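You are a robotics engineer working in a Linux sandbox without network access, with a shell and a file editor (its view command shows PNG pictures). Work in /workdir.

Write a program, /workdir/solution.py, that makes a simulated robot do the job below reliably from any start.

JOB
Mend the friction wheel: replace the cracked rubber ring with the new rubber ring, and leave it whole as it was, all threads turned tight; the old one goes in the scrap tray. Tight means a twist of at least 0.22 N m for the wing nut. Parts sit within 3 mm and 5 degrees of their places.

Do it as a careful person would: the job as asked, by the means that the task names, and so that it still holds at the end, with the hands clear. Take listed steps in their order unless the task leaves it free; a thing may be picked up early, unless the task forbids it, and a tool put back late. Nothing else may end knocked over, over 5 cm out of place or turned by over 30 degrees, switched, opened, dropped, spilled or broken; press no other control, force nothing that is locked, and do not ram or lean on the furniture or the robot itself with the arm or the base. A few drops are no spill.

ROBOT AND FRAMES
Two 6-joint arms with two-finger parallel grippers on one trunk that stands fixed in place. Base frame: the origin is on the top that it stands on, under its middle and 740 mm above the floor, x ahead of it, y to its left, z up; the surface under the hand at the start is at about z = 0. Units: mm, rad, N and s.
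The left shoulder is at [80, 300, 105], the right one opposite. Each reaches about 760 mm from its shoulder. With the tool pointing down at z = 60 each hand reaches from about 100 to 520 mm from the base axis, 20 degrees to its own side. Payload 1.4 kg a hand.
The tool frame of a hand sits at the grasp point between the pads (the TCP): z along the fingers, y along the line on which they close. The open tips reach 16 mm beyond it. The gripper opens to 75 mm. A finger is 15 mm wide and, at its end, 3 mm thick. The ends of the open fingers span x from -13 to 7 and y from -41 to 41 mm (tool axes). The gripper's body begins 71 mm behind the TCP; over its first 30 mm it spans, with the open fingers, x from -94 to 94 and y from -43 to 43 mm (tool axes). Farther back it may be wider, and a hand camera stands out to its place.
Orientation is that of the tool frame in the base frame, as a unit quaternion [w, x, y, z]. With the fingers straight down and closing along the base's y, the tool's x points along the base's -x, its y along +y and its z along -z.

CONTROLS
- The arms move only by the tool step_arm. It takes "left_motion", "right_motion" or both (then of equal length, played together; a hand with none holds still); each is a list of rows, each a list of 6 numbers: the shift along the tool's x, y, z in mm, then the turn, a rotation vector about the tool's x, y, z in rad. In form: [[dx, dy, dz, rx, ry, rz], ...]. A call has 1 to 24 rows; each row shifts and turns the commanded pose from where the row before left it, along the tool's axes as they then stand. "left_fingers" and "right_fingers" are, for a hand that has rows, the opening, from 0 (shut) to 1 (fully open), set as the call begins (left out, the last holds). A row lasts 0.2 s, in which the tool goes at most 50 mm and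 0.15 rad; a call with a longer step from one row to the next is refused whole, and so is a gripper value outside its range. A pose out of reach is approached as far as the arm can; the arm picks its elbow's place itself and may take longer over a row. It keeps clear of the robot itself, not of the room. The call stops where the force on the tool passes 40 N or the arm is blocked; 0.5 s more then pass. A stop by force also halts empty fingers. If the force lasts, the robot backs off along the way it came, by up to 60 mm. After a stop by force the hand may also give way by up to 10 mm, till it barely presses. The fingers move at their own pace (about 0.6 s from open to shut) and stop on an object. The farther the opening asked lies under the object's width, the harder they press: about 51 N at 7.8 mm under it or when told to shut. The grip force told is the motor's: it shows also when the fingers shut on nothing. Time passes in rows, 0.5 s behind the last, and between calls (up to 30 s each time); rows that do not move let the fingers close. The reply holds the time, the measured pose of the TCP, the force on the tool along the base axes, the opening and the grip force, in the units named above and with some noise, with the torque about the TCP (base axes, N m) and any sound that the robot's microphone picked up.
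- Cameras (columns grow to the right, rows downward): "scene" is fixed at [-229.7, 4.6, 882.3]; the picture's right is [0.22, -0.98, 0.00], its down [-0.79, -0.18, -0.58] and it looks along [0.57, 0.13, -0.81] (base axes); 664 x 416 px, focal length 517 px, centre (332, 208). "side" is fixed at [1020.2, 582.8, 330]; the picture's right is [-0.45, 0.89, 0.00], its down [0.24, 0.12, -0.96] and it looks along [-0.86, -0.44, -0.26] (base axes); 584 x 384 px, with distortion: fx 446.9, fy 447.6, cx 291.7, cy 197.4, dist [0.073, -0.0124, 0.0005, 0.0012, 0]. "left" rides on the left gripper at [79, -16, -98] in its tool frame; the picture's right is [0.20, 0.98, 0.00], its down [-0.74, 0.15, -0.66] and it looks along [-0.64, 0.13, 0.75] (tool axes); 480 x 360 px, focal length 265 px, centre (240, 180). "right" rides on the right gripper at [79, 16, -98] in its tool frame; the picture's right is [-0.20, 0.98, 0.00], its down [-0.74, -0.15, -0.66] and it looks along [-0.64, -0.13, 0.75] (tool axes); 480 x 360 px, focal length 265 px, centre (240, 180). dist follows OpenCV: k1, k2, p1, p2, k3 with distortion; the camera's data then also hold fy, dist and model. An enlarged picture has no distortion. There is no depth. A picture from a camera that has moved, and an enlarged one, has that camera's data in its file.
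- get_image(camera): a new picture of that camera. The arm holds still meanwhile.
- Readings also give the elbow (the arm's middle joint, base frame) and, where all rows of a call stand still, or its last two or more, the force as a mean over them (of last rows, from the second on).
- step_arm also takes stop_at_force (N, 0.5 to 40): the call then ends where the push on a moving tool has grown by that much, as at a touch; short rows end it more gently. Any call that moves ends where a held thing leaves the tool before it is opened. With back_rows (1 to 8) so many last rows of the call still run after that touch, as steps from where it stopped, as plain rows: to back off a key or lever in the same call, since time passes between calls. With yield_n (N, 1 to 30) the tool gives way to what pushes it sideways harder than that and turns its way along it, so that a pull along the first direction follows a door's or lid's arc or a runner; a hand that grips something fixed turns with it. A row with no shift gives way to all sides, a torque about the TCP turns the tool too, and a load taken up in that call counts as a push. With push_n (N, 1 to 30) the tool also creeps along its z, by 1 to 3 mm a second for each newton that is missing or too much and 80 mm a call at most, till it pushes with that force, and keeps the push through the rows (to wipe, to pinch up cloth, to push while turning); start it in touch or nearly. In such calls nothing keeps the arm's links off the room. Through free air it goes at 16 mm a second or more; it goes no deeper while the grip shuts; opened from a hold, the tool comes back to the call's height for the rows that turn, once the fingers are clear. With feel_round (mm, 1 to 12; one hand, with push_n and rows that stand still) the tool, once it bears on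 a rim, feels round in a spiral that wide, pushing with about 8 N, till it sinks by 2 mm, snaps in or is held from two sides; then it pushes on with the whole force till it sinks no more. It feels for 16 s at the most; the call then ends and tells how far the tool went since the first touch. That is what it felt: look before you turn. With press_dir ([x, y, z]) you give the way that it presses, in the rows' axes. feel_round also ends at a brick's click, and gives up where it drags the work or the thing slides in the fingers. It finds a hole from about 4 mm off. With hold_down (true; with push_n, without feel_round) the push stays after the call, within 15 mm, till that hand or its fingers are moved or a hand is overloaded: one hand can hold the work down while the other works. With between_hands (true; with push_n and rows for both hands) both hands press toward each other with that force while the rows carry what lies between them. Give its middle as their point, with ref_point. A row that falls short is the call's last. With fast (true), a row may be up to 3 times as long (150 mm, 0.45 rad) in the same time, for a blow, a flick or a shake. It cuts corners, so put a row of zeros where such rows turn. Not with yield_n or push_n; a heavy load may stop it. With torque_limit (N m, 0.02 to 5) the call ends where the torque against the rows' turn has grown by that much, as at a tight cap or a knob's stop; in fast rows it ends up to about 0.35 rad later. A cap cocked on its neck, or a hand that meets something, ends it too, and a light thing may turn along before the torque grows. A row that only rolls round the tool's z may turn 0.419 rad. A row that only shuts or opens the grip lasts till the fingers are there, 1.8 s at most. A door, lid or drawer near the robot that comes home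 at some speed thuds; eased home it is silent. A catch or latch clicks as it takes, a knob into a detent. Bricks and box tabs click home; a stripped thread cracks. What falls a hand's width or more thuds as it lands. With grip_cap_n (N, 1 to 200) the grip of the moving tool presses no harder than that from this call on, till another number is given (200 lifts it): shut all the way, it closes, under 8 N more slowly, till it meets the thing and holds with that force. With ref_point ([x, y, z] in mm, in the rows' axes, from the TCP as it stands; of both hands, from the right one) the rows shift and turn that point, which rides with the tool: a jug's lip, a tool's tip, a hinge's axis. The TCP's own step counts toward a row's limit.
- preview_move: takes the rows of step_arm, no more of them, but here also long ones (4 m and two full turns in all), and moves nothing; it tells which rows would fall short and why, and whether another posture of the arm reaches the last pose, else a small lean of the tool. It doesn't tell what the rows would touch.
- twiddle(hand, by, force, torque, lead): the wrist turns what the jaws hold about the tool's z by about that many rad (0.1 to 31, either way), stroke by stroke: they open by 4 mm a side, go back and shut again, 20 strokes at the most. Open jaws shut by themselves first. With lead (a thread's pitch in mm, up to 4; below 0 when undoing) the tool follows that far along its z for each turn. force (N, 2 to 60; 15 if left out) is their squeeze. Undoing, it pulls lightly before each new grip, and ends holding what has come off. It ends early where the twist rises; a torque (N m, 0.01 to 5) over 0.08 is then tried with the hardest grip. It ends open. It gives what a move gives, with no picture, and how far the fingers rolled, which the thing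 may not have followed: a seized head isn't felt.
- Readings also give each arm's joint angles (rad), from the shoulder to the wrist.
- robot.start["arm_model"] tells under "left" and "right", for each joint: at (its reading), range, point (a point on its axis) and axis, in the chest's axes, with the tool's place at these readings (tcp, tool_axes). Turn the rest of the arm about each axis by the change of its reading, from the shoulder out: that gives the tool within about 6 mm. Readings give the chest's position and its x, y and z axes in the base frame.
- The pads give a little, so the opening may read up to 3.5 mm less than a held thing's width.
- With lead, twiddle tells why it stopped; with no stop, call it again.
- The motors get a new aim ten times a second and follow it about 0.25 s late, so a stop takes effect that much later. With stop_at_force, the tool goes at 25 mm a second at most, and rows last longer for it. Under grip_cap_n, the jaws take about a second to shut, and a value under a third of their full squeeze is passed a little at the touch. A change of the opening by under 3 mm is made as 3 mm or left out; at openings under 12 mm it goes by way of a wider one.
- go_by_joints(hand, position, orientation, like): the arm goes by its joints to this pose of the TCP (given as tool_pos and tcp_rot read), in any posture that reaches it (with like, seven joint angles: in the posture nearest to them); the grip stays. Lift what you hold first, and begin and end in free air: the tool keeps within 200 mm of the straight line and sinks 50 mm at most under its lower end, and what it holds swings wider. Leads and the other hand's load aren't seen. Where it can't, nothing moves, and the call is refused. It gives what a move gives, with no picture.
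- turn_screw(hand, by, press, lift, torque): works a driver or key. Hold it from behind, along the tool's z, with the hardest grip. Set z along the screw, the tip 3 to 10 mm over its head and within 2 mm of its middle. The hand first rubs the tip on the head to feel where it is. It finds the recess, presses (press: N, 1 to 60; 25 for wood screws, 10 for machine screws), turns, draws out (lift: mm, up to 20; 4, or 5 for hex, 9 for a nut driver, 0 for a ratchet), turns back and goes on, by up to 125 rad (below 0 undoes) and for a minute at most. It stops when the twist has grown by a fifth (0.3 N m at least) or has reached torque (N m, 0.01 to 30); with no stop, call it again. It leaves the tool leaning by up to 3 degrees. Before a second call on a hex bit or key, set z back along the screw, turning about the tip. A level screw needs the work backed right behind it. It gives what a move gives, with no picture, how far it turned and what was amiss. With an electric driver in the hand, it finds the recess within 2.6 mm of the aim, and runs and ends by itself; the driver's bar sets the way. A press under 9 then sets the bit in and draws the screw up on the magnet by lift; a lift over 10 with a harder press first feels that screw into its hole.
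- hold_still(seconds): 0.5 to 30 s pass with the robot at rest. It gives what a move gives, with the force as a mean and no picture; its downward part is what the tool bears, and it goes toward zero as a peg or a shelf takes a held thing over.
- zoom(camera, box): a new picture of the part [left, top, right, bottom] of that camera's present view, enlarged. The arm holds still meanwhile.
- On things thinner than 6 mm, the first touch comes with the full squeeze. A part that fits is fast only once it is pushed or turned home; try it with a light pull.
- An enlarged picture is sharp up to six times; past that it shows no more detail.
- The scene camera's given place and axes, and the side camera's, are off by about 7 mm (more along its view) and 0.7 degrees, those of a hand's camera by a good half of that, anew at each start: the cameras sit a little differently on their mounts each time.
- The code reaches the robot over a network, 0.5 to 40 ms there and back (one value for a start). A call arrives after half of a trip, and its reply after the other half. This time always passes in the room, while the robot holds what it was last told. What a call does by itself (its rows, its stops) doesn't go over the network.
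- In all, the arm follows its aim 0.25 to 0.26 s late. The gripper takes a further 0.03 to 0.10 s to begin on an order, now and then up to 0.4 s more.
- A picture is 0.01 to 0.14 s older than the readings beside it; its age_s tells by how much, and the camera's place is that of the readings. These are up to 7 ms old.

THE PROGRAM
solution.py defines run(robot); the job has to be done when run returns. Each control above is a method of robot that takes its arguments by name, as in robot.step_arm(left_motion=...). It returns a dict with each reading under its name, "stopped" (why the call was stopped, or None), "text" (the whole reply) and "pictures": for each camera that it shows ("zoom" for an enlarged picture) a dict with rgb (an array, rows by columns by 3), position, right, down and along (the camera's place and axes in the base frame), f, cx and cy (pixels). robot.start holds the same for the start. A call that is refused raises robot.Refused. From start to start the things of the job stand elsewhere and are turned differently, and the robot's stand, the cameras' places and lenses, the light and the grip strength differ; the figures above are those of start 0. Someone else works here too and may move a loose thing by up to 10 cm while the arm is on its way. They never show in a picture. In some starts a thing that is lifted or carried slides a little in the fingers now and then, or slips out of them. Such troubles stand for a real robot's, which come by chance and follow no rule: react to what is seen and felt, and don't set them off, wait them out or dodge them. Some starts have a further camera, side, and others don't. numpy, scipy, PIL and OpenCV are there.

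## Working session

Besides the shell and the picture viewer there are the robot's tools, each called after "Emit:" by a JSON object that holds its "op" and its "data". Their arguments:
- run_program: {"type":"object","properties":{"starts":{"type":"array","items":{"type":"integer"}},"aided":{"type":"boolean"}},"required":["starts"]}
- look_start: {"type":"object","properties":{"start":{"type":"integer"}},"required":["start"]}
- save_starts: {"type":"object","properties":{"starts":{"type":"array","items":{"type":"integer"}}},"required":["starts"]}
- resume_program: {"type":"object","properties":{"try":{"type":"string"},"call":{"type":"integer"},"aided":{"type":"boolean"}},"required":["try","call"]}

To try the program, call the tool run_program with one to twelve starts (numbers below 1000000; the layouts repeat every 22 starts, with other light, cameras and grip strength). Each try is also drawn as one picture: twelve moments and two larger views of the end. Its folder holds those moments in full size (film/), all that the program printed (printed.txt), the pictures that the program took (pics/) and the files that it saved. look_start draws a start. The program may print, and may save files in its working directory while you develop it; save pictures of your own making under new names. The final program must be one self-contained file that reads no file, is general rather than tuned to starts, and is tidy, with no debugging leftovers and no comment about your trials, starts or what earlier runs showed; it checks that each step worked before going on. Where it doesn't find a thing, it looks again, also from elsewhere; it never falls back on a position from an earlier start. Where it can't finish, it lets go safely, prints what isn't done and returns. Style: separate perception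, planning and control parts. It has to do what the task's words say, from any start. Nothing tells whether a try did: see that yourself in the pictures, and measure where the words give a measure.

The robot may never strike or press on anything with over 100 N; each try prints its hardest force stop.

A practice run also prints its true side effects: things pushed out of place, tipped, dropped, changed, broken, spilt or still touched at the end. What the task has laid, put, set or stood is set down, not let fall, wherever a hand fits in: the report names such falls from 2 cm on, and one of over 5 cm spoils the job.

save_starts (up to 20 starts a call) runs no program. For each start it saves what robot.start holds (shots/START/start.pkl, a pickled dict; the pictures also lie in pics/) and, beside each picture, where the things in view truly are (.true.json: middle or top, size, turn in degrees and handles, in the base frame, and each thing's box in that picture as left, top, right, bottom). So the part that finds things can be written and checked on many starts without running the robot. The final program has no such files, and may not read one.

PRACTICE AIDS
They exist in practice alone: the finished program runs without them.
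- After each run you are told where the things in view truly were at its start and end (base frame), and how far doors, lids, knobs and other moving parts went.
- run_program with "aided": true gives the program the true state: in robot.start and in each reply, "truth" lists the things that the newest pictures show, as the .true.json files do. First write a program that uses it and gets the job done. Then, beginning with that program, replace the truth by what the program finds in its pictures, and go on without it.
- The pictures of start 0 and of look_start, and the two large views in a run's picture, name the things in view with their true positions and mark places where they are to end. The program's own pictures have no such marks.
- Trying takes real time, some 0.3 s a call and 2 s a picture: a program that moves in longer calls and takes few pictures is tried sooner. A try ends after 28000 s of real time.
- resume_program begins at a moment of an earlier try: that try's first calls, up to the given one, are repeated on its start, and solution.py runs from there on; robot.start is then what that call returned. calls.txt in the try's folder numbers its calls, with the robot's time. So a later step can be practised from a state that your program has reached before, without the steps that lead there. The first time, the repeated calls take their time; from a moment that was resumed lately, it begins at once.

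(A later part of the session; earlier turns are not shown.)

```bash
cd /workdir && cat src/p1.py
```

```text
# --------------------------------------------------------------------------------------
# Perception: pictures
# --------------------------------------------------------------------------------------

TABLE_COLOUR = np.array([0.82, 1.0, 1.17])
FINGER_HULLS = (
    np.array([(6, 0, 16), (6, 2.5, 15), (-5, 0, 16), (-15.5, 0, 5), (-25, 0, -8), (6, 8.5, -14),
              (6, 11, -27), (12, 0, -27), (-38, 0, -30)]),
    np.array([(6, 11, -27), (12, 0, -27), (-38, 0, -30), (-55, 0, -68), (20, 0, -68), (20, 16, -70), (0, 40, -66)]))
PALM_HULL = np.array([(x, y, z) for x, z in ((-26, -66), (10, -90)) for y in (-110, 110)])


def colour_balance(rgb):
    """Gains that take a camera's colour cast away, judged by the table, the bluest large thing."""
    pixels = cv2.GaussianBlur(rgb.astype(np.float32), (0, 0), 2)[::4, ::4].reshape(-1, 3)
    pixels = pixels[pixels[:, 2] > 80]
    blueness = (pixels[:, 2] - pixels[:, 0]) / (pixels[:, 2] + pixels[:, 0])
    table = np.median(pixels[blueness > np.percentile(blueness, 80)], 0)
    return (TABLE_COLOUR * table[1] / table).astype(np.float32)


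class Picture:
    """A picture with its camera's pose; its properties are maps of one feature each."""

    def __init__(self, raw, balance, pose=None, tool=None, opening=None):
        self.rgb, self.balance = raw["rgb"], balance
        self.focal = raw["f"]
        self.centre = np.array([raw["cx"], raw["cy"]]) - 0.5
        axes = orthonormal(np.stack([raw["right"], raw["down"], raw["along"]], 1))
        self.pose = frame(axes, raw["position"]) if pose is None else pose
        self.tool, self.opening = tool, opening

    @property
    def eye(self):
        return self.pose[:3, 3]

    def project(self, points):
        local = apply(invert(self.pose), points)
        return self.centre + self.focal * local[..., :2] / np.maximum(local[..., 2:], 1e-3)

    def cast(self, pixels, height):
        """Where the rays through these pixels meet the level plane at this height."""
        pixels = np.asarray(pixels, float)
        rays = np.concatenate([(pixels - self.centre) / self.focal, np.ones(pixels.shape[:-1] + (1,))], -1)
        rays = rays @ self.pose[:3, :3].T
        return self.eye + rays * (height - self.eye[2]) / np.minimum(rays[..., 2:], -1e-3)

    def sample(self, feature, pixels):
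        """A feature at these pixels; NaN outside the picture."""
        grid = np.clip(pixels, -9, 9000).astype(np.float32)
        values = cv2.remap(getattr(self, feature).astype(np.float32), grid.reshape(len(grid), -1, 2), None,
                           cv2.INTER_LINEAR, borderMode=cv2.BORDER_CONSTANT, borderValue=float("nan"))
        return values.reshape(grid.shape[:-1])

    def shows(self, mask, points):
        """Whether these points of the room appear within a mask and clear of the gripper."""
        pixels = self.project(points)
        return (self.sample(mask, pixels) > 0.5) & (self.sample("hidden", pixels) < 0.5)

    def sees(self, points):
        return self.sample("hidden", self.project(points)) < 0.5

    @cached_property
    def smooth(self):
        return cv2.GaussianBlur(self.rgb.astype(np.float32), (0, 0), 0.7) * self.balance

    @cached_property
    def value(self):
        return self.smooth.max(2) / 100

    @cached_property
    def brightness(self):
        return np.log(self.smooth.mean(2) + 10)

    @cached_property
    def goldness(self):
        return np.clip(self.smooth[..., :2].min(2) - self.smooth[..., 2], 0, None) / 100

    @cached_property
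    def blueness(self):
        return (self.smooth[..., 2] - self.smooth[..., 0]) / (self.smooth[..., 2] + self.smooth[..., 0] + 10)

    @cached_property
    def redness(self):
        return (self.smooth[..., 0] - self.smooth[..., 1:].max(2)) / (self.smooth[..., 0] + 20)

    @cached_property
    def gold(self):
        return (self.goldness * 100 / (self.smooth[..., :2].max(2) + 20) > 0.27) & ~self.red

    @cached_property
    def red(self):
        return self.redness > 0.35

    @cached_property
    def table_value(self):
        blue = (self.blueness > 0.11) & (self.value > 0.7)
        return np.median(self.value[blue]) if blue.mean() > 0.02 else 1.5

    @cached_property
    def table(self):
        return (self.blueness > 0.105) & (self.value > 0.55 * self.table_value) & (self.value < 1.6 * self.table_value)

    @cached_property
    def black(self):
        return (self.value < 0.5 * self.table_value) & (self.blueness < 0.09) & ~self.red

    @cached_property
    def brown(self):
        dull = (self.value > 0.42 * self.table_value) & (self.value < 1.25 * self.table_value)
        return dull & (self.blueness < -0.02) & ~self.red & ~self.gold

    @cached_property
    def hidden(self):
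        """Where a hand's camera sees its own gripper."""
        mask = np.zeros(self.rgb.shape[:2], np.uint8)
        if self.opening is not None:
            hulls = [(hull + [0, self.opening / 2, 0]) * [1, side, 1] for hull in FINGER_HULLS for side in (-1, 1)]
            for hull in hulls + [PALM_HULL]:
                corners = self.project(apply(self.tool, hull)).round().astype(np.int32)
                cv2.fillConvexPoly(mask, cv2.convexHull(corners), 1)
            size = 2 * int(1 + self.focal / 250) + 1
            mask = cv2.dilate(mask, np.ones((size, size), np.uint8))
        return mask


# --------------------------------------------------------------------------------------
# Perception: fitting the outlines of a part to the edges in a picture
# --------------------------------------------------------------------------------------

# At an outline, the feature rises outwards (sign 1), falls (-1) or does either (0).
Outline = namedtuple("Outline", "points along outward feature sign threshold")
Edge = namedtuple("Edge", "feature sign threshold")


class Fit(namedtuple("Fit", "pose support seen")):
    """A part's pose and, for each outline, how many points met an edge and how many were in view."""

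    def holds(self, share=0.5, least=30):
        return self.support.sum() >= max(least, share * self.seen.sum())


def circle(centre, radius, count, edge):
    outward = direction(np.arange(count) * 2 * np.pi / count)
    return Outline(np.asarray(centre) + radius * outward, np.cross([0, 0, 1.0], outward), outward, *edge)


def segment(start, end, outward, count, edge):
    start, end = np.asarray(start, float), np.asarray(end, float)
    along = np.tile((end - start) / np.linalg.norm(end - start), (count, 1))
    return Outline(np.linspace(start, end, count), along, np.tile(np.asarray(outward, float), (count, 1)), *edge)


def silhouette(centre, section, eye, outer, count, edge):
    """The outer or inner silhouette, seen from the eye, of a round part with this (radius, height) section."""
    outline, eye = circle(centre, 0, count, edge), eye - centre
    angles = np.arctan2(section[:, 0] - (outline.outward @ eye)[:, None], eye[2] - section[:, 1])
    radii, heights = section[angles.argmax(1) if outer else angles.argmin(1)].T
    return outline._replace(points=outline.points + outline.outward * radii[:, None] + np.outer(heights, [0, 0, 1]))


def find_edges(picture, pose, outline, reach):
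    """The strongest edge within so many pixels across each point of an outline."""
    at = picture.project(apply(pose, outline.points))
    tangent = picture.project(apply(pose, outline.points + 0.1 * outline.along)) - at
    normal = tangent[:, ::-1] * [1, -1] / (np.linalg.norm(tangent, axis=1, keepdims=True) + 1e-9)
    outward = picture.project(apply(pose, outline.points + 0.1 * outline.outward)) - at
    normal *= np.sign((outward * normal).sum(1, keepdims=True))
    offsets = np.arange(-reach - 1, reach + 1.01, 0.5)
    profile = picture.sample(outline.feature, at[:, None] + offsets[:, None] * normal[:, None])
    slope = np.nan_to_num(profile[:, 4:] - profile[:, :-4])
    slope = slope * outline.sign if outline.sign else np.abs(slope)
    rows, best = np.arange(len(at)), slope.argmax(1)
    peak = np.clip(best, 1, slope.shape[1] - 2)
    before, top, after = (slope[rows, peak + k] for k in (-1, 0, 1))
    fraction = np.clip(0.25 * (before - after) / np.minimum(before - 2 * top + after, -1e-9), -0.5, 0.5)
    edges = at + (offsets[peak + 2] + fraction)[:, None] * normal
    visible = picture.sample("hidden", at) < 0.1
    found = visible & (best == peak) & (top > outline.threshold) & (picture.sample("hidden", edges) < 0.1)
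    return visible, found, edges, normal


def fit_outlines(picture, pose, outlines, reaches, freedom):
    """Refines a pose; freedom is how far it may be off along and about its own axes."""
    freedom, step = np.asarray(freedom, float), np.zeros(6)
    points = np.concatenate([outline.points for outline in outlines])

    def misfit(trial):
        return ((picture.project(apply(pose @ from_step(trial * freedom), points)) - edges) * normals).sum(1)

    for reach in reaches:
        matches = [find_edges(picture, pose @ from_step(step * freedom), outline, reach) for outline in outlines]
        visible, found, edges, normals = (np.concatenate(column) for column in zip(*matches))
        for scale in np.geomspace(reach / 2, max(0.4, reach / 8), 6):
            error = misfit(step)
            slopes = np.stack([(misfit(step + 1e-4 * unit) - error) / 1e-4 for unit in np.eye(6)], 1) * found[:, None]
            weighted = slopes.T / (scale ** 2 + error ** 2)
            step = step - np.linalg.solve(weighted @ slopes + np.eye(6), weighted @ error + step)
    starts = np.cumsum([0] + [len(outline.points) for outline in outlines[:-1]])
    close = found & (np.abs(misfit(step)) < 1.0)
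    DEBUG.fit = (picture, pose @ from_step(step * freedom), outlines)  # dev
    return Fit(pose @ from_step(step * freedom), np.add.reduceat(close * 1, starts), np.add.reduceat(visible * 1, starts))


def finger_outlines(opening):
    edges = [((4.2, 0, 16), (-3.3, 0, 16), (0, 0, 1)), ((-6.3, 0, 14.5), (-14.8, 0, 5.5), (-1, 0, 1)),
             ((-16.6, 0, 3), (-24.2, 0, -7.4), (-1, 0, 0.6)), ((5.8, 4.1, 8.8), (5.6, 8.2, -12.8), (0, 1, 0))]
    offset = np.array([0, opening / 2, 0])
    return [segment((start + offset) * mirror, (end + offset) * mirror, outward * mirror, 12, Edge("value", 1, 0.08))
            for start, end, outward in edges for mirror in np.array([(1, -1, 1), (1, 1, 1)])]


ANY_EDGE = Edge("brightness", 0, 0.08)
INTO_GOLD, OUT_OF_GOLD = Edge("goldness", 1, 0.15), Edge("goldness", -1, 0.15)


def plate_outlines(height=0.0):
    return [circle((0, 0, height + PLATE_EDGE), PLATE_R, 160, OUT_OF_GOLD),
            circle((0, 0, height + HUB_TOP), HUB_BORE, 48, ANY_EDGE),
            circle((0, 0, height + HUB_TOP), HUB_R, 48, ANY_EDGE)]


def hole_outlines(eye):
    section = np.array([(HOLE_R, 0), (HOLE_R, PLATE_H)])
    return [silhouette(stud, section, eye, False, 32, INTO_GOLD) for stud in STUDS]


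def stud_outlines(studs=range(3)):
    return [circle(STUDS[k] + [0, 0, STUD_TOP], STUD_TOP_R, 24, ANY_EDGE) for k in studs]


def wheel_outlines(nuts):
    """The wheel with its plate on and tight nuts on these studs."""
    return (plate_outlines(PLATE_SEAT) + stud_outlines(k for k in range(3) if k not in nuts)
            + [circle(STUDS[k] + [0, 0, NUT_SEAT + NUT_H], NUT_R, 32, INTO_GOLD) for k in nuts])


def ring_outlines(eye, mask):
    feature, threshold = ("value", 0.15) if mask == "black" else ("blueness", 0.06)
    return [silhouette(np.zeros(3), RING_SECTION, eye, outer, 120, Edge(feature, 1 if outer else -1, threshold))
            for outer in (True, False)]


# --------------------------------------------------------------------------------------
# Perception: finding the things
# --------------------------------------------------------------------------------------

CELL = 5.0
GRID = np.stack(np.meshgrid(np.arange(0, 900, CELL), np.arange(-750, 750, CELL), [0.0], indexing="ij"), -1)[:, :, 0]
Spot = namedtuple("Spot", "position score")


def from_above(picture, mask, height):
    """A mask as it lies on the table's grid, for things at this height."""
    points = GRID + [0, 0, height]
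    steep = apart(points, picture.eye) < 3.5 * (picture.eye[2] - height)
    return picture.shows(mask, points) & steep


def spot_round(picture, height, bands, spokes=24):
    """The middle of the round thing that best shows each band's mask at that band's radius."""
    maps = {mask: from_above(picture, mask, height) for _, mask in bands}
    votes = np.zeros(GRID.shape[:2], np.float32)
    for way in direction(np.arange(spokes) * 2 * np.pi / spokes)[:, :2]:
        votes += np.all([np.roll(maps[mask], -np.round(radius * way / CELL).astype(int), (0, 1)) for radius, mask in bands], 0)
    votes = cv2.GaussianBlur(votes, (0, 0), 1.0) / spokes
    best = np.unravel_index(votes.argmax(), votes.shape)
    return Spot(GRID[best], votes[best])


def spot_wheel(picture):
    return spot_round(picture, PLATE_SEAT, [(28, "gold"), (60, "gold"), (90, "table")])


def spot_plate(picture):
    return spot_round(picture, PLATE_H, [(28, "gold"), (60, "gold"), (78, "table")])


def spot_ring(picture, mask):
    return spot_round(picture, RING_H / 2, [(38, "table"), (RING_WALL_R, mask), (97, "table")])


def spot_tray(picture):
    """The square that holds the most red and the least bare table; its position ends with its yaw."""
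    red, table = from_above(picture, "red", TRAY_RIM / 2), from_above(picture, "table", TRAY_RIM / 2)
    evidence = red.astype(np.float32) - table
    x, y = np.meshgrid(*[np.arange(-30, 31) * CELL] * 2, indexing="ij")
    best = Spot(None, -np.inf)
    for yaw in np.radians(np.arange(0, 90, 5)):
        extent = np.maximum(abs(x * np.cos(yaw) + y * np.sin(yaw)), abs(y * np.cos(yaw) - x * np.sin(yaw)))
        square = (extent < TRAY_HALF + CELL).astype(np.float32)
        scores = cv2.filter2D(evidence, -1, square / square.sum(), borderType=cv2.BORDER_CONSTANT)
        at = np.unravel_index(scores.argmax(), scores.shape)
        if scores[at] > best.score:
            best = Spot(np.r_[GRID[at], yaw], scores[at])
    return best


def stud_yaw(picture, pose, height):
    """The turn of a plate that lays its three studs, holes or nuts on what isn't gold."""
    marks = np.concatenate([circle(stud + [0, 0, height], radius, 12, ANY_EDGE).points for stud in STUDS for radius in (2, 4)])
    yaws = np.radians(np.arange(120.0))
    points = np.array([apply(pose @ spin(yaw), marks) for yaw in yaws])
    hits = (picture.sees(points) & ~picture.shows("gold", points)).sum(1)
    return yaws[np.convolve(np.tile(hits, 3), np.ones(5), "same")[120:240].argmax()]


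def fit_rim(picture, spot, height):
    """The pose, but for its yaw, of a plate whose underside lies this far above the pose."""
    rim = plate_outlines(height)[:1]
    return fit_outlines(picture, flat(spot.position), rim, [28, 20, 12, 5], [12, 12, 10, 0.07, 0.07, 0]).pose


def find_wheel(picture):
    """The whole wheel, nuts on."""
    spot = spot_wheel(picture)
    if spot.score < 0.1:
        return None
    pose = fit_rim(picture, spot, PLATE_SEAT)
    pose = pose @ spin(stud_yaw(picture, pose, NUT_SEAT + NUT_H))
    outlines, freedom = wheel_outlines(range(3)), [10, 10, 10, 0.07, 0.07, 0.1]
    pose = fit_outlines(picture, pose, outlines[:1] + outlines[3:], [10, 5], freedom).pose
    fit = fit_outlines(picture, pose, outlines, [3, 2], freedom)
    return fit.pose if fit.holds(0.55, 120) else None


def fit_plate(picture, pose, slack=4.0):
    eye, freedom = apply(invert(pose), picture.eye), [slack] * 3 + [slack / 80] * 3
    pose = fit_outlines(picture, pose, plate_outlines()[:1], [4 * slack, 2 * slack, 4], freedom[:5] + [0]).pose
    pose = pose @ spin(wrap(stud_yaw(picture, pose, PLATE_EDGE), 2 * np.pi / 3))
    fit = fit_outlines(picture, pose, plate_outlines() + hole_outlines(eye), [4, 3, 2], freedom)
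    return fit.pose if fit.holds(0.55, 100) and (fit.support[3:] > 8).sum() >= 2 else None


def find_plate(picture):
    """The plate lying on the table."""
    spot = spot_plate(picture)
    return fit_plate(picture, fit_rim(picture, spot, 0)) if spot.score > 0.1 else None


def fit_ring(picture, pose, mask, slack=4.0, tilt=0.04):
    for reaches in ([3 * slack, 1.5 * slack], [4, 2]):
        outlines = ring_outlines(apply(invert(pose), picture.eye), mask)
        fit = fit_outlines(picture, pose, outlines, reaches, [slack] * 3 + [tilt, tilt, 0])
        pose = fit.pose
    return pose if fit.holds(0.5, 60) else None


def find_ring(picture, mask):
    """The black or the brown ring lying on the table."""
    spot = spot_ring(picture, mask)
    return fit_ring(picture, flat(spot.position), mask, 7.0, 0.07) if spot.score > 0.1 else None


def find_tray(picture):
    spot = spot_tray(picture)
    if spot.score < 0.15:
        return None
    pose = flat(spot.position[:3], spot.position[3])
    sides = silhouette(np.zeros(3), TRAY_SECTION, apply(invert(pose), picture.eye), True, 4, ANY_EDGE)
    outlines = [segment(middle - 75 * along, middle + 75 * along, outward, 30, Edge("redness", -1, 0.15))
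                for middle, along, outward in zip(*sides[:3])]
    fit = fit_outlines(picture, pose, outlines, [20, 10, 4], [12, 12, 0, 0, 0, 0.1])
    return fit.pose if min(fit.support[::2].sum(), fit.support[1::2].sum()) >= 8 else None


def wing_yaw(picture, nut, feature):
    """The turn of an upright nut that lays the crests of its wings on the least of a background's feature."""
    crests = np.array([(side * radius, y, height) for radius, height in WING_CREST for side in (-1, 1) for y in (-1, 0, 1)])
    yaws = np.radians(np.arange(0, 180, 3.0))
    points = np.array([apply(nut @ spin(yaw), crests) for yaw in yaws])
    values = picture.sample(feature, picture.project(points))
    background = np.nanmedian(values)
    evidence = np.where(picture.sees(points), background - values, 0).sum(1)
    return yaws[np.convolve(np.tile(evidence, 3), np.ones(3), "same")[60:120].argmax()]


def nut_outlines(background):
    """The edges of a nut's top face; its flanks mirror the background."""
    return [circle((0, 0, NUT_H), NUT_R, 40, Edge(background, 1, 0.04)),
            circle((0, 0, NUT_H), NUT_BORE, 32, Edge(background, -1, 0.04))]


def spot_nut(picture, near, within):
    """The upright nut on the table that shows best within so far of a place: a grey top round a bore."""
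    steps = np.arange(-within - 30, within + 30, 0.7)
    points = np.stack(np.meshgrid(near[0] + steps, near[1] + steps, [NUT_H], indexing="ij"), -1)[:, :, 0]
    seen = picture.sees(points)
    grey = np.nan_to_num(np.clip(1 - picture.sample("blueness", picture.project(points)) / 0.15, 0, 1)) * seen
    clutter = seen & ~picture.shows("table", points)
    radius = np.hypot(*np.meshgrid(*[np.arange(-40, 41) * 0.7] * 2))

    def mean(image, inner, outer):
        band = ((radius >= inner) & (radius < outer)).astype(np.float32)
        return cv2.filter2D(image.astype(np.float32), -1, band / band.sum())

    scores = mean(grey, NUT_BORE + 0.5, NUT_R - 0.5) - mean(grey, NUT_R + 1, NUT_R + 4) - 2 * mean(clutter, 20, 28)
    scores *= (apart(points, near) < within) * mean(seen, 0, NUT_R + 4)
    best = np.unravel_index(scores.argmax(), scores.shape)
    return Spot(at_height(points[best], 0), scores[best])


def find_nut(picture, near, within):
    """A nut standing on the table, with x along its wings."""
    spot = spot_nut(picture, near, within)
    if spot.score < 0.3:
        return None
    fit = fit_outlines(picture, flat(spot.position), nut_outlines("blueness"), [4, 2], [2, 2, 0, 0, 0, 0])
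    return fit.pose @ spin(wing_yaw(picture, fit.pose, "blueness")) if fit.holds(0.35, 20) else None
```

```bash
cd /workdir && cat dev/lib.py dev/rec.py dev/build.sh dev/dbg.py dev/mods.py
```

```text
from collections import namedtuple
from functools import cached_property

import cv2
import numpy as np
from scipy.optimize import least_squares
from scipy.spatial.transform import Rotation

PLATE_R, PLATE_TOP, PLATE_EDGE = 68.0, 48.5, 47.5
HUB_R, HUB_BORE, HUB_TOP = 12.45, 9.3, 66.6
STUD_CIRCLE = 45.0
NUT_R, NUT_H = 7.0, 10.0
TIP = 16.0
FULL_OPENING = 75.0
STUDS = np.array([[STUD_CIRCLE * np.cos(a), STUD_CIRCLE * np.sin(a), 0.0] for a in np.arange(3) * 2 * np.pi / 3])


def frame(rotation, position):
    pose = np.eye(4)
    pose[:3, :3], pose[:3, 3] = rotation, position
    return pose

def apply(pose, points):
    return np.asarray(points, float) @ pose[:3, :3].T + pose[:3, 3]

def invert(pose):
    return frame(pose[:3, :3].T, -pose[:3, :3].T @ pose[:3, 3])

def turn(vector):
    return cv2.Rodrigues(np.asarray(vector, float))[0]

def from_step(step):
    return frame(turn(step[3:6]), step[:3])

def to_step(pose):
    return np.r_[pose[:3, 3], Rotation.from_matrix(pose[:3, :3]).as_rotvec()]

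def shift(x=0.0, y=0.0, z=0.0):
    return frame(np.eye(3), [x, y, z])

def flat(position, yaw=0.0):
    return frame(turn([0, 0, yaw]), position)

def tool_down(position, heading, lean=0.0):
    return frame(turn([0, 0, heading]) @ turn([0, -lean, 0]) @ np.diag([-1.0, 1.0, -1.0]), position)

def yaw_of(pose):
    return np.arctan2(pose[1, 0], pose[0, 0])

def heading_of(tool):
    return np.arctan2(-tool[0, 1], tool[1, 1])

def wrap(angle, period=2 * np.pi):
    return (angle + period / 2) % period - period / 2

def direction(angle):
    return np.array([np.cos(angle), np.sin(angle), 0.0])

def orthonormal(matrix):
    u, _, v = np.linalg.svd(matrix)
    return u @ v


Outline = namedtuple("Outline", "points along outward feature sign threshold")
Fit = namedtuple("Fit", "pose support seen")

FINGER_HULLS = (
    np.array([(6, 0, 16), (6, 2.5, 15), (-5, 0, 16), (-15.5, 0, 5), (-25, 0, -8), (6, 8.5, -14), (6, 11, -27), (12, 0, -27), (-38, 0, -30)]),
    np.array([(6, 11, -27), (12, 0, -27), (-38, 0, -30), (-55, 0, -68), (20, 0, -68), (20, 16, -70), (0, 40, -66)]))
PALM_HULL = np.array([(x, y, z) for x, z in ((-26, -66), (10, -90)) for y in (-110, 110)])


class Picture:
    def __init__(self, raw, pose=None, tool=None, opening=None):
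        self.rgb = raw["rgb"]
        self.focal = raw["f"]
        self.centre = np.array([raw["cx"], raw["cy"]]) - 0.5
        axes = orthonormal(np.stack([raw["right"], raw["down"], raw["along"]], 1))
        self.pose = frame(axes, raw["position"]) if pose is None else pose
        self.tool, self.opening = tool, opening

    def project(self, points):
        local = apply(invert(self.pose), points)
        return self.centre + self.focal * local[..., :2] / np.maximum(local[..., 2:], 1.0)

    def cast(self, pixels, height):
        pixels = np.asarray(pixels, float)
        rays = np.concatenate([(pixels - self.centre) / self.focal, np.ones(pixels.shape[:-1] + (1,))], -1) @ self.pose[:3, :3].T
        return self.pose[:3, 3] + rays * (height - self.pose[2, 3]) / np.minimum(rays[..., 2:], -1e-3)

    def sample(self, feature, pixels):
        grid = np.asarray(pixels, np.float32)
        values = cv2.remap(getattr(self, feature), grid.reshape(len(grid), -1, 2), None, cv2.INTER_LINEAR,
                           borderMode=cv2.BORDER_CONSTANT, borderValue=float("nan"))
        return values.reshape(grid.shape[:-1])

    @cached_property
    def smooth(self):
        return cv2.GaussianBlur(self.rgb.astype(np.float32), (0, 0), 0.7)

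    @cached_property
    def value(self):
        return self.smooth.max(2) / 100

    @cached_property
    def brightness(self):
        return np.log(self.smooth.mean(2) + 10)

    @cached_property
    def gold(self):
        return np.clip(self.smooth[..., :2].min(2) - self.smooth[..., 2], 0, None) / 100

    @cached_property
    def yellowness(self):
        return (self.smooth[..., :2].min(2) - self.smooth[..., 2]) / (self.smooth[..., :2].max(2) + 20)

    @cached_property
    def hidden(self):
        mask = np.zeros(self.rgb.shape[:2], np.uint8)
        if self.opening is not None:
            hulls = [(hull + [0, self.opening / 2, 0]) * [1, side, 1] for hull in FINGER_HULLS for side in (-1, 1)]
            for hull in hulls + [PALM_HULL]:
                cv2.fillConvexPoly(mask, cv2.convexHull(self.project(apply(self.tool, hull)).round().astype(np.int32)), 1)
            size = 2 * int(1 + self.focal / 250) + 1
            mask = cv2.dilate(mask, np.ones((size, size), np.uint8))
        return mask.astype(np.float32)


def circle(centre, radius, count, feature, sign, threshold):
    angles = np.arange(count) * 2 * np.pi / count
    outward = np.stack([np.cos(angles), np.sin(angles), 0 * angles], 1)
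    return Outline(np.asarray(centre) + radius * outward, np.cross([0, 0, 1.0], outward), outward, feature, sign, threshold)


def segment(start, end, outward, count, feature, sign, threshold):
    start, end = np.asarray(start, float), np.asarray(end, float)
    along = np.tile((end - start) / np.linalg.norm(end - start), (count, 1))
    return Outline(np.linspace(start, end, count), along, np.tile(np.asarray(outward, float), (count, 1)), feature, sign, threshold)


def find_edges(picture, pose, outline, reach):
    at = picture.project(apply(pose, outline.points))
    tangent = picture.project(apply(pose, outline.points + 0.1 * outline.along)) - at
    normal = tangent[:, ::-1] * [1, -1] / (np.linalg.norm(tangent, axis=1, keepdims=True) + 1e-9)
    outward = picture.project(apply(pose, outline.points + 0.1 * outline.outward)) - at
    normal *= np.sign((outward * normal).sum(1, keepdims=True))
    offsets = np.arange(-reach - 1, reach + 1.01, 0.5)
    profile = picture.sample(outline.feature, at[:, None] + offsets[:, None] * normal[:, None])
    slope = np.nan_to_num(profile[:, 4:] - profile[:, :-4])
    slope = slope * outline.sign if outline.sign else np.abs(slope)
    rows, best = np.arange(len(at)), slope.argmax(1)
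    peak = np.clip(best, 1, slope.shape[1] - 2)
    before, top, after = (slope[rows, peak + k] for k in (-1, 0, 1))
    offset = offsets[peak + 2] + np.clip(0.25 * (before - after) / np.minimum(before - 2 * top + after, -1e-9), -0.5, 0.5)
    edges = at + offset[:, None] * normal
    visible = picture.sample("hidden", at) < 0.1
    found = visible & (best == peak) & (top > outline.threshold) & (picture.sample("hidden", edges) < 0.1)
    return visible, found, edges, normal


def fit_outlines(picture, pose, outlines, reaches, freedom):
    freedom = np.asarray(freedom, float)
    step = np.zeros(6)
    for reach in reaches:
        matches = [find_edges(picture, pose @ from_step(step * freedom), outline, reach) for outline in outlines]
        found, edges, normals = (np.concatenate([match[k] for match in matches]) for k in (1, 2, 3))
        points = np.concatenate([outline.points for outline in outlines])

        def misfit(trial):
            return ((picture.project(apply(pose @ from_step(trial * freedom), points)) - edges) * normals).sum(1)

        for scale in np.geomspace(reach / 2, max(0.4, reach / 8), 6):
            error = misfit(step)
            slopes = np.stack([(misfit(step + 1e-4 * unit) - error) / 1e-4 for unit in np.eye(6)], 1)
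            weights = found / (scale ** 2 + error ** 2)
            step = step - np.linalg.solve(slopes.T @ (weights[:, None] * slopes) + np.eye(6), slopes.T @ (weights * error) + step)
    close = np.split(found & (np.abs(misfit(step)) < 1.0), np.cumsum([len(outline.points) for outline in outlines])[:-1])
    picture.debug = (edges[found], misfit(step)[found])
    return Fit(pose @ from_step(step * freedom), np.array([c.sum() for c in close]), np.array([m[0].sum() for m in matches]))


def best_circle(points, smallest, largest, tolerance):
    if len(points) < 12:
        return None
    picks = points[np.random.default_rng(0).integers(len(points), size=(400, 3))]
    solved = np.linalg.pinv(np.concatenate([2 * picks, np.ones((400, 3, 1))], 2)) @ (picks ** 2).sum(2, keepdims=True)
    centres = solved[:, :2, 0]
    radii = np.sqrt(np.abs(solved[:, 2, 0] + (centres ** 2).sum(1)))
    near = np.abs(np.linalg.norm(points[::2] - centres[:, None], axis=2) - radii[:, None]) < tolerance
    votes = near.sum(1) * (radii > smallest) * (radii < largest)
    best = votes.argmax()
    return (centres[best], radii[best]) if votes[best] > 5 else None


def finger_outlines(opening):
    edges = [((4.2, 0, 16), (-3.3, 0, 16), (0, 0, 1)), ((-6.3, 0, 14.5), (-14.8, 0, 5.5), (-1, 0, 1)),
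             ((-16.6, 0, 3), (-24.2, 0, -7.4), (-1, 0, 0.6)), ((5.8, 4.1, 8.8), (5.6, 8.2, -12.8), (0, 1, 0))]
    offset = np.array([0, opening / 2, 0])
    return [segment((start + offset) * mirror, (end + offset) * mirror, outward * mirror, 12, "value", 1, 0.08)
            for start, end, outward in edges for mirror in np.array([(1, -1, 1), (1, 1, 1)])]


def plate_outlines(nuts=()):
    return ([circle((0, 0, PLATE_EDGE), PLATE_R, 160, "gold", -1, 0.15),
             circle((0, 0, HUB_TOP), HUB_BORE, 48, "brightness", 0, 0.1),
             circle((0, 0, HUB_TOP), HUB_R, 48, "brightness", 0, 0.1)]
            + [circle(STUDS[k] + [0, 0, PLATE_TOP + NUT_H], NUT_R, 32, "gold", 1, 0.15) for k in nuts])


def spot_plate(picture, near, height):
    mask = ((picture.yellowness > 0.3) & (picture.hidden == 0)).astype(np.uint8)
    best = None
    for contour in cv2.findContours(mask, cv2.RETR_EXTERNAL, cv2.CHAIN_APPROX_NONE)[0]:
        if len(contour) < 60:
            continue
        found = best_circle(picture.cast(contour[:, 0], height)[:, :2], 55, 82, 1.5)
        if found and (best is None or np.linalg.norm(found[0] - near[:2]) < np.linalg.norm(best[0] - near[:2])):
            best = found
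    if best is None:
        return None
    eye = picture.pose[:3, 3]
    return eye + (np.r_[best[0], height] - eye) * PLATE_R / best[1]


def find_wheel(picture, near):
    centre = spot_plate(picture, near, PLATE_EDGE)
    if centre is None:
        return None
    about = shift(z=PLATE_EDGE)
    freedom = [10, 10, 10, 0.07, 0.07, 0]
    pose = fit_outlines(picture, flat(centre) @ invert(about), plate_outlines()[:1], [12, 5], freedom).pose
    discs = np.concatenate([circle(stud + [0, 0, PLATE_TOP + NUT_H], r, 12, None, 0, 0).points for stud in STUDS for r in (2, 5)])
    yaws = np.radians(np.arange(0, 120, 1.0))
    pixels = np.array([picture.project(apply(pose @ flat([0, 0, 0], yaw), discs)) for yaw in yaws])
    grey = (picture.sample("yellowness", pixels) < 0.25) & (picture.sample("hidden", pixels) < 0.1)
    pose = pose @ flat([0, 0, 0], yaws[np.convolve(np.tile(grey.sum(1), 3), np.ones(5), "same")[120:240].argmax()])
    outlines = plate_outlines(range(3))
    freedom[5] = 0.1
    pose = fit_outlines(picture, pose, outlines[:1] + outlines[3:], [10, 5], freedom).pose
    return fit_outlines(picture, pose, outlines, [3, 2], freedom)


class Kinematics:
    JOINTS = [0, 1, 3, 4, 5, 6]

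    def __init__(self, model, chest):
        self.axes = np.array(model["axis"])[self.JOINTS] @ chest[:3, :3].T
        self.axes /= np.linalg.norm(self.axes, axis=1, keepdims=True)
        self.points = apply(chest, np.array(model["point"])[self.JOINTS])
        self.rest = np.array(model["at"])[self.JOINTS]
        self.limits = np.array(model["range"])[self.JOINTS]
        self.tool = chest @ frame(orthonormal(np.array(model["tool_axes"]).T), model["tcp"])

    def forward(self, angles, slopes=False):
        pose, axes, points = np.eye(4), [], []
        for axis, point, angle in zip(self.axes, self.points, angles - self.rest):
            axes.append(pose[:3, :3] @ axis)
            points.append(apply(pose, point))
            rotation = turn(axis * angle)
            pose = pose @ frame(rotation, point - rotation @ point)
        pose = pose @ self.tool
        return (pose, np.c_[np.cross(axes, pose[:3, 3] - points), axes].T) if slopes else pose

    def inverse(self, target, angles):
        weights = np.array([1, 1, 1, 200, 200, 200.0])
        for _ in range(40):
            pose, slopes = self.forward(angles, True)
            error = weights * np.r_[target[:3, 3] - pose[:3, 3], to_step(target @ invert(pose))[3:]]
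            if np.linalg.norm(error) < 0.01:
                return angles
            slopes = weights[:, None] * slopes
            change = np.linalg.solve(slopes.T @ slopes + 4 * np.eye(6), slopes.T @ error)
            angles = angles + change * min(1, 0.4 / np.abs(change).max())
        return None


class Arm:
    def __init__(self, link, side):
        self.link, self.side = link, side
        start = link.start
        self.kinematics = Kinematics(start["arm_model"][side], frame(np.array(start["chest axes"]).T, start["chest position"]))
        self.shoulder = self.kinematics.points[0]
        self.offsets = np.zeros(6)
        self.local = np.eye(4)
        self.camera = invert(self.read_pose) @ Picture(start["pictures"][side]).pose
        self.sightings = []
        self.forget_aim()

    def reading(self, name):
        return self.link.last[f"{self.side}_{name}"]

    @property
    def angles(self):
        return np.array(self.reading("joint angles"))[Kinematics.JOINTS]

    @property
    def read_pose(self):
        w, x, y, z = self.reading("tcp_rot")
        return frame(Rotation.from_quat([x, y, z, w]).as_matrix(), self.reading("tool_pos"))

    @property
    def opening(self):
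        return self.reading("opening")

    @property
    def force(self):
        return np.array(self.reading("contact_force"))

    def corrected(self, angles, read_pose, offsets):
        return self.kinematics.forward(angles + offsets) @ invert(self.kinematics.forward(angles)) @ read_pose

    @property
    def pose(self):
        return self.local @ self.corrected(self.angles, self.read_pose, self.offsets)

    def azimuth(self, point):
        return np.arctan2(point[1] - self.shoulder[1], point[0] - self.shoulder[0])

    def look(self, about=None, size=0.0):
        picture = self._picture(self.link.get_image(camera=self.side)["pictures"][self.side]) if about is None else None
        if picture is None:
            raw = self.link.start["pictures"][self.side]
            view = self._picture(raw)
            height, width = raw["rgb"].shape[:2]
            half = min(height / 2, max(height / 12, view.focal * size / apply(invert(view.pose), about)[2]))
            extent = np.array([half * width / height, half])
            middle = np.clip(view.project(about), extent, [width, height] - extent)
            box = [int(round(v)) for v in (*(middle - extent), *(middle + extent))]
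            picture = self._picture(self.link.zoom(camera=self.side, box=box)["pictures"]["zoom"])
        return picture

    def _picture(self, raw):
        return Picture(raw, self.pose @ self.camera, self.pose, self.opening)

    def calibrate_camera(self):
        picture = self.look(apply(self.pose, [0, 0, 0]), 42)
        picture.opening = None
        fit = fit_outlines(picture, self.pose, finger_outlines(self.opening), [24, 14, 8, 4, 2], [6, 6, 6, 0.002, 0.002, 0.002])
        self.camera = invert(fit.pose) @ picture.pose
        return fit

    def calibrate_joints(self, wheel):
        camera = self.camera

        def unpack(x):
            return x[:6] * 0.05, flat(wheel[:3, 3] + x[6:9] * [10, 10, 2], yaw_of(wheel) + x[9] * 0.1), frame(turn(x[10:] * 0.007), [0, 0, 0]) @ camera

        def misfit(x):
            offsets, place, mount = unpack(x)
            errors = [to_step(invert(self.corrected(angles, read, offsets)) @ place @ invert(mount @ seen)) for angles, read, seen in self.sightings]
            return np.r_[(np.array(errors) / [0.5, 0.5, 0.5, 0.004, 0.004, 0.004]).ravel(), x]

        result = least_squares(misfit, np.zeros(13), loss="soft_l1", f_scale=2.0)
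        self.offsets, place, self.camera = unpack(result.x)
        self.local = shift(z=-place[2, 3])
        self.debug = result.fun[:-13].reshape(-1, 6)
        return self.local @ place

    @property
    def aim(self):
        return self.local @ self.kinematics.forward(self.commanded + self.offsets)

    def forget_aim(self):
        self.commanded = self.kinematics.inverse(self.read_pose, self.angles)

    def follow(self, poses, opening=None, **options):
        rows, angles = [], self.commanded
        for pose in poses:
            previous = self.kinematics.forward(angles)
            angles = self.kinematics.inverse(invert(self.local) @ pose, angles + self.offsets) - self.offsets
            step = to_step(invert(previous) @ self.kinematics.forward(angles))
            rows.append(np.where(np.abs(step) < [0.02] * 3 + [1e-4] * 3, 0.0, step).tolist())
        if opening is not None:
            options[f"{self.side}_fingers"] = float(np.clip(opening / FULL_OPENING, 0, 1))
        self.commanded = angles
        for k in range(0, len(rows), 24):
            reply = self.link.step_arm(**{f"{self.side}_motion": rows[k:k + 24]}, **options)
            if reply["stopped"] or "out of reach" in reply["text"]:
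                self.forget_aim()
                break
        return reply

    def line(self, start, target, pace=30.0, swing=0.135):
        az0, az1 = self.azimuth(start[:3, 3]), self.azimuth(target[:3, 3])
        roll = az1 - az0 + wrap(heading_of(target) - az1) - wrap(heading_of(start) - az0)
        tilt = to_step(invert(flat([0, 0, 0], roll) @ start) @ target)[3:]
        travel = target[:3, 3] - start[:3, 3]
        count = int(max(1, np.ceil(np.linalg.norm(travel) / pace), np.ceil((abs(roll) + np.linalg.norm(tilt)) / swing)))
        return [frame(turn([0, 0, roll * t]) @ start[:3, :3] @ turn(tilt * t), start[:3, 3] + travel * t) for t in np.arange(1, count + 1) / count]

    def move(self, target, pace=30.0, rest=1, swing=0.135, **options):
        return self.follow(self.line(self.aim, target, pace, swing) + [target] * rest, **options)

    def trim(self, gain=0.6):
        self.commanded = self.commanded + gain * (self.kinematics.inverse(self.read_pose, self.angles) - self.commanded)

    def settle(self, target, tolerance=0.5, tries=6):
        gain = 0.8
        for k in range(tries):
            before = self.pose
            error = to_step(invert(before) @ target)
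            if np.linalg.norm(error[:3]) < tolerance and np.linalg.norm(error[3:]) < 0.015:
                break
            self.trim(gain)
            self.move(target, rest=0)
            gain = 1.5 if np.linalg.norm(self.pose[:3, 3] - before[:3, 3]) < 0.4 else 0.8
        return k, target[:3, 3] - self.pose[:3, 3]

    def grip(self, opening, rest=2, **options):
        return self.follow([self.aim] * rest, opening, **options)

import pickle,time
np.set_printoptions(precision=2,suppress=True,linewidth=200)
class Rec:
    def __init__(s,robot): s.r=robot; s.log=[('start',{},robot.start)]; s.start=robot.start; s.Refused=robot.Refused; s.last=robot.start; s.out=open('out.txt','w'); s.truth=robot.start.get('truth'); s.notes=[]
    def __getattr__(s,n):
        def f(**k):
            r=getattr(s.r,n)(**k); s.log.append((n,k,r))
            if 'left_tool_pos' in r: s.last=r
            if r.get('truth'): s.truth=r['truth']
            return r
        return f
    def save(s): pickle.dump(s.log,open('log.pkl','wb')); pickle.dump(s.notes,open('notes.pkl','wb')); s.out.close()
    def p(s,*a): print(f'[{len(s.log)-1}]',*a,file=s.out,flush=True)
    def extra(s,r=None):
        r=r or s.last
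        return [l for l in r['text'].split('\n') if not (l.split(':')[0].startswith(('left_','right_','chest')) or l.startswith('t:') or 'joints allow' in l)]
    def things(s,name): return [(t['centre'],t['yaw'],t['tilt'],t['foot_top_z']) for t in s.truth if t['name']==name]
def snap(rb,arm,about=None,size=0):
    p=arm.look(about,size); rb.notes.append((len(rb.log)-1,p.pose,p.tool,p.opening)); return p
def setup(rb,h,W):
    arm=Arm(rb,h); sg=1 if h=='left' else -1
    arm.move(tool_down([270,sg*330,120],0),opening=75)
    f=arm.calibrate_camera(); rb.p('cam',f.support,arm.camera[:3,3])
    az=arm.azimuth(W); wheel=None
    arm.move(tool_down([W[0],W[1],110],az),opening=30)
    for yaw,z,lean in [(0,105,0),(0.9,100,0),(1.7,100,0),(0,115,0.3),(-0.9,100,0),(-1.7,100,0)]:
        arm.move(tool_down([W[0],W[1],z],az+yaw,lean),rest=2)
        p=snap(rb,arm,np.array([W[0],W[1],48.]),85)
        f=find_wheel(p,W)
        if wheel is None: wheel=f.pose
        k=np.round(wrap(yaw_of(wheel)-yaw_of(f.pose))/(2*np.pi/3))
        seen=f.pose@flat([0,0,0],k*2*np.pi/3)
        arm.sightings.append((arm.angles,arm.read_pose,invert(p.pose)@seen))
        rb.p('wheel',f.support,seen[:3,3],np.degrees(yaw_of(seen)))
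    wheel=arm.calibrate_joints(flat([*wheel[:2,3],0],yaw_of(wheel)))
    rb.p('offsets',np.degrees(arm.offsets),'wheel',wheel[:3,3],np.degrees(yaw_of(wheel)),arm.local[2,3],'rms',arm.debug.std(0))
    return arm,wheel
def resight(rb,arm,wheel,nuts=(0,1,2)):
    p=snap(rb,arm,apply(wheel,[0,0,48.]),85)
    f=fit_outlines(p,wheel,plate_outlines(nuts),[8,4,2],[3,3,3,.01,.01,.01])
    tool=wheel@invert(f.pose)@arm.pose
    d=tool[:3,3]-arm.pose[:3,3]
    arm.local=shift(*d)@arm.local
    rb.p('resight',f.support,d,np.degrees(to_step(invert(wheel)@f.pose)[3:]))
def run(robot):
    rb=Rec(robot);t=time.time()
    try: main(rb)
    finally: rb.p('real',time.time()-t); rb.save()

def checkpoint(rb,name,**st):
    arms={k:{a:b for a,b in v.__dict__.items() if a not in('link','kinematics')}|{'kin':dict(v.kinematics.__dict__)} for k,v in st.items() if isinstance(v,Arm)}
    pickle.dump((arms,{k:v for k,v in st.items() if not isinstance(v,Arm)},{k:v for k,v in rb.last.items() if k!='pictures'},{'pictures':{c:{k:(v if k!='rgb' else np.zeros(v.shape[:2]+(0,))) for k,v in p.items()} for c,p in rb.start['pictures'].items()}}),open(f'ck_{name}.pkl','wb'))
    rb.p('checkpoint',name)
def restore(rb):
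    import base64
    arms,st,last,start=pickle.loads(base64.b64decode(CK))
    rb.start=start
    if 'left_tool_pos' not in rb.last: rb.last=last
    for k,d in arms.items():
        a=Arm.__new__(Arm);kin=Kinematics.__new__(Kinematics);kin.__dict__.update(d.pop('kin'));a.__dict__.update(d);a.kinematics=kin;a.link=rb;st[k]=a
    return st
#!/bin/bash
# build.sh exp.py [checkpoint.pkl]
cd /workdir
cat dev/lib.py dev/rec.py > solution.py
[ -n "$2" ] && echo "CK='$(base64 -w0 $2)'" >> solution.py
cat $1 >> solution.py
python3 -m py_compile solution.py
class DEBUG: pass
import pickle,sys,json,glob,os
exec(open('/workdir/dev/dbg.py').read())
for f in sorted(glob.glob('/workdir/src/p*.py')): exec(compile(open(f).read(),f,'exec'))
np.set_printoptions(precision=2,suppress=True,linewidth=200)
def pics(run,side='left'):
    L=pickle.load(open(f'/workdir/runs/{run}/log.pkl','rb'));N=pickle.load(open(f'/workdir/runs/{run}/notes.pkl','rb'))
    out=[]
    for n in N:
        i,pose,tool,op=n[:4]
        bal=n[4] if len(n)>4 else colour_balance(pickle.load(open('/workdir/shots/14/start.pkl','rb'))['pictures']['left']['rgb'])
        raw=list(L[i][2]['pictures'].values())[0]
        p=Picture(raw,bal,pose,tool,op);p.index=i;p.truth=L[i][2].get('truth');out.append(p)
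    return out
def ck(run,name): return pickle.load(open(f'/workdir/runs/{run}/ck_{name}.pkl','rb'))[1]
def draw(p,items,scale=2):
    im=cv2.resize(p.rgb[...,::-1],None,fx=scale,fy=scale,interpolation=cv2.INTER_CUBIC)
    for pts,col in items:
        pts=np.asarray(pts,float);uv=(p.project(pts) if pts.shape[-1]==3 else pts)
        for u in np.clip((uv.reshape(-1,2)+.5)*scale-.5,-99,9999): cv2.circle(im,(int(u[0]*8),int(u[1]*8)),8,col,-1,cv2.LINE_AA,3)
    return im
def drawfit(scale=2):
    p,pose,os_=DEBUG.fit
    return draw(p,[(apply(pose,o.points),(0,0,255)) for o in os_],scale)
def grid(ims,cols,out='/workdir/dev/a.png'):
    h=max(i.shape[0] for i in ims);w=max(i.shape[1] for i in ims)
    M=np.zeros(((len(ims)+cols-1)//cols*h,cols*w,3),np.uint8)
    for k,i in enumerate(ims): M[k//cols*h:k//cols*h+i.shape[0],k%cols*w:k%cols*w+i.shape[1]]=i
    cv2.imwrite(out,M)
def shot(s):
    S=pickle.load(open(f'/workdir/shots/{s}/start.pkl','rb'))
    T={t['name']:t for c in glob.glob(f'/workdir/shots/{s}/pics/*.true.json') for t in json.load(open(c))['things']}
    return S,T
```

```bash
cd /workdir && cat dev/e4.py dev/e5.py dev/e6.py
```

```text
def nut(rb,s):
    return min(rb.things('wing nut'),key=lambda t:np.linalg.norm(np.array(t[0][:2])-s[:2]))
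def main(rb):
    S=restore(rb);arm,wheel=S['arm'],S['wheel']
    rb.last=rb.hold_still(seconds=0.5)
    wing=yaw_of(wheel)
    spots=[np.array(p,float) for p in [(420,200,0),(370,230,0),(310,240,0)]]
    for k in range(3):
        s=apply(wheel,STUDS[k]); az=arm.azimuth(s)
        def st(tag): rb.p(tag,rb.last['t'],rb.last['stopped'],'o',arm.opening,'F',arm.force,'T',arm.reading('wrist_torque'),'p',arm.pose[:3,3]-s,'h %.1f'%np.degrees(wrap(heading_of(arm.pose)-az)),nut(rb,s),rb.extra())
        wing=np.radians(-135)
        hd=az+wrap(wing-az+0.2,np.pi)-0.2
        arm.move(tool_down(s+[0,0,100],hd),opening=30)
        arm.move(tool_down(s+[0,0,92],hd))
        resight(rb,arm,wheel,range(k,3))
        z=PLATE_TOP+TIP+3
        arm.move(tool_down(s+[0,0,z],hd),pace=8);st('down')
        end=az+np.pi/2+0.2
        arm.follow([arm.aim]*3+arm.line(arm.aim,tool_down(s+[0,0,z],end),swing=0.14),opening=0);st('first')
        z+=(end-hd-0.4)*1.25/2/np.pi
        start=end-0.38-np.pi
        for i in range(16):
            up=tool_down(s+[0,0,z+5],end);back=tool_down(s+[0,0,z+5],start)
            low=tool_down(s+[0,0,z],start)
            arm.follow([arm.aim,arm.aim,up]+arm.line(up,back,swing=0.44)+[low,low],opening=44,fast=True);st('back')
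            z+=0.625
            end=start+np.pi
            arm.follow([low]*3+arm.line(low,tool_down(s+[0,0,z+1],end),swing=0.4),opening=0,fast=True);st('fwd')
            if i>=9:
                z0=arm.pose[2,3]
                arm.move(tool_down(s+[0,0,z+10],end),rest=0);st('pull')
                if arm.pose[2,3]>z0+3: break
                arm.move(tool_down(s+[0,0,z],end),rest=0)
        arm.move(tool_down(s+[0,0,105],end),pace=15);st('lift')
        snap(rb,arm,apply(arm.pose,[0,0,10]),25)
        snap(rb,arm,s+[0,0,55],25)
        p=spots[k];a=arm.azimuth(p)
        arm.move(tool_down(p+[0,0,105],a),rest=0)
        arm.move(tool_down(p+[0,0,30],a),rest=0);s=p;st('over')
        for zz in (24,21,19,17,15,13):
            arm.move(tool_down(p+[0,0,zz],a),rest=0);st('down%d'%zz)
        arm.grip(30);st('open')
        arm.move(tool_down(p+[0,0,50],a),pace=15);st('up')
        snap(rb,arm,p+[0,0,10],25)
        arm.move(tool_down(p+[0,0,105],a))
        checkpoint(rb,'n%d'%k,arm=arm,wheel=wheel,spots=spots)
def main(rb):
    S=restore(rb);arm,wheel,spots=S['arm'],S['wheel'],S['spots']
    rb.last=rb.hold_still(seconds=0.5)
    arm.trim(1)
    c=wheel[:3,3];az=arm.azimuth(c)
    def st(tag,name='clamp plate'): rb.p(tag,rb.last['t'],rb.last['stopped'],'o',arm.opening,'F',arm.force,'T',arm.reading('wrist_torque'),'p',arm.pose[:3,3]-c,'h %.1f'%np.degrees(wrap(heading_of(arm.pose)-az)),rb.things(name),rb.extra())
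    # overview of the nuts
    arm.move(tool_down(spots[1]+[0,0,100],arm.azimuth(spots[1])),opening=60);snap(rb,arm)
    arm.move(tool_down(c+[0,0,100],az),opening=45)
    resight(rb,arm,wheel,[])
    z=PLATE_TOP+TIP+3
    arm.move(tool_down(c+[0,0,z],az),pace=10);rb.p(arm.settle(tool_down(c+[0,0,z],az),1,3));st('at')
    arm.grip(0,rest=4);st('grip');snap(rb,arm)
    for dz in (5,10,15,20,30):
        arm.move(tool_down(c+[0,0,z+dz],az),rest=0);st('up')
        if dz in (15,30): snap(rb,arm)
    arm.move(tool_down(c+[0,0,110],az));st('up');snap(rb,arm)
    p=np.array([440,320,0.]);a=arm.azimuth(p)
    arm.move(tool_down(p+[0,0,105],a),rest=0);snap(rb,arm)
    arm.move(tool_down(p+[0,0,35],a),rest=0);st('over')
    for zz in (25,21,17,13):
        arm.move(tool_down(p+[0,0,zz],a),rest=0);st('down%d'%zz)
    arm.grip(45);st('open')
    arm.move(tool_down(p+[0,0,60],a),pace=15);snap(rb,arm)
    arm.move(tool_down(p+[0,0,110],a));snap(rb,arm)
    for yaw in (0,1.2,-1.2):
        arm.move(tool_down(c+[0,0,110],az+yaw),opening=60);snap(rb,arm,c+[0,0,40],85)
    arm.move(tool_down(c+[0,0,80],az));snap(rb,arm);snap(rb,arm,c+[-45,0,40],40)
    checkpoint(rb,'plate',arm=arm,wheel=wheel,spots=spots,plate=p)
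def ring_grasp(centre,heading,lean,side):
    t=tool_down(centre,heading,lean)
    return frame(t[:3,:3],np.array(centre)+side*66.5*t[:3,1])
def main(rb):
    S=restore(rb);arm,wheel,spots=S['arm'],S['wheel'],S['spots']
    rb.last=rb.hold_still(seconds=0.5)
    arm.trim(1)
    c=wheel[:3,3];az=arm.azimuth(c)
    def st(tag,name='clamp plate'): rb.p(tag,rb.last['t'],rb.last['stopped'],'o',arm.opening,'F',arm.force,'T',arm.reading('wrist_torque'),'p',arm.pose[:3,3],'h %.1f'%np.degrees(wrap(heading_of(arm.pose)-az)),rb.things(name),rb.extra())
    arm.move(tool_down(c+[0,0,100],az),opening=45)
    resight(rb,arm,wheel,[])
    z=PLATE_TOP+TIP+3
    arm.move(tool_down(c+[0,0,z],az),pace=10);rb.p(arm.settle(tool_down(c+[0,0,z],az),1,3));st('at')
    arm.grip(0,rest=4);st('grip')
    arm.move(tool_down(c+[0,0,110],az),pace=8);st('up')
    p=np.array([330,370,0.]);a=arm.azimuth(p)
    arm.move(tool_down(p+[0,0,105],a),rest=0)
    arm.move(tool_down(p+[0,0,40],a),rest=0);st('over')
    for zz in (30,26,22,18,14):
        arm.move(tool_down(p+[0,0,zz],a),rest=0);st('down%d'%zz)
    arm.grip(45);st('open')
    arm.move(tool_down(p+[0,0,100],a),pace=15);snap(rb,arm)
    # old ring
    name='cracked rubber ring'
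    mids=yaw_of(wheel)+np.pi/3+np.arange(3)*2*np.pi/3
    best=min([(abs(wrap(m-s*np.pi/2-az)),m-s*np.pi/2,s) for m in mids for s in(1,-1)]);rb.p(best)
    _,hd,side=best;lean=0.5
    G=lambda h:ring_grasp(c+[0,0,h],hd,lean,side)
    arm.move(G(100),opening=34);snap(rb,arm);st('over',name)
    arm.move(G(49),pace=10);rb.p(arm.settle(G(49),1,3));st('at',name);snap(rb,arm)
    arm.grip(0,rest=4);st('grip',name)
    arm.move(G(100),pace=8);st('up',name);snap(rb,arm)
    t=np.array([583,262,0.]);a=arm.azimuth(t)
    T=lambda h:ring_grasp(t+[0,0,h],a,lean,side)
    arm.move(T(90));st('tray',name);snap(rb,arm)
    arm.move(T(45));st('tray',name);snap(rb,arm)
    for zz in (35,30,25,20,15):
        arm.move(T(zz),rest=0);st('down%d'%zz,name)
    arm.grip(28);st('open',name)
    arm.move(T(100),pace=15);snap(rb,arm);st('done',name)
    for yaw in (0,1.2,-1.2):
        arm.move(tool_down(c+[0,0,110],az+yaw),opening=60);snap(rb,arm,c+[0,0,40],85)
    arm.move(tool_down(c+[0,0,90],az,0.5));snap(rb,arm);snap(rb,arm,c+[0,0,40],55)
    r=np.array([197,-78,0.]);a=arm.azimuth(r)
    arm.move(tool_down(r+[0,0,100],a,0.2));snap(rb,arm)
    arm.move(ring_grasp(r+[0,0,70],a,0.2,1));snap(rb,arm)
    checkpoint(rb,'bare',arm=arm,wheel=wheel,spots=spots,plate=p)
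```

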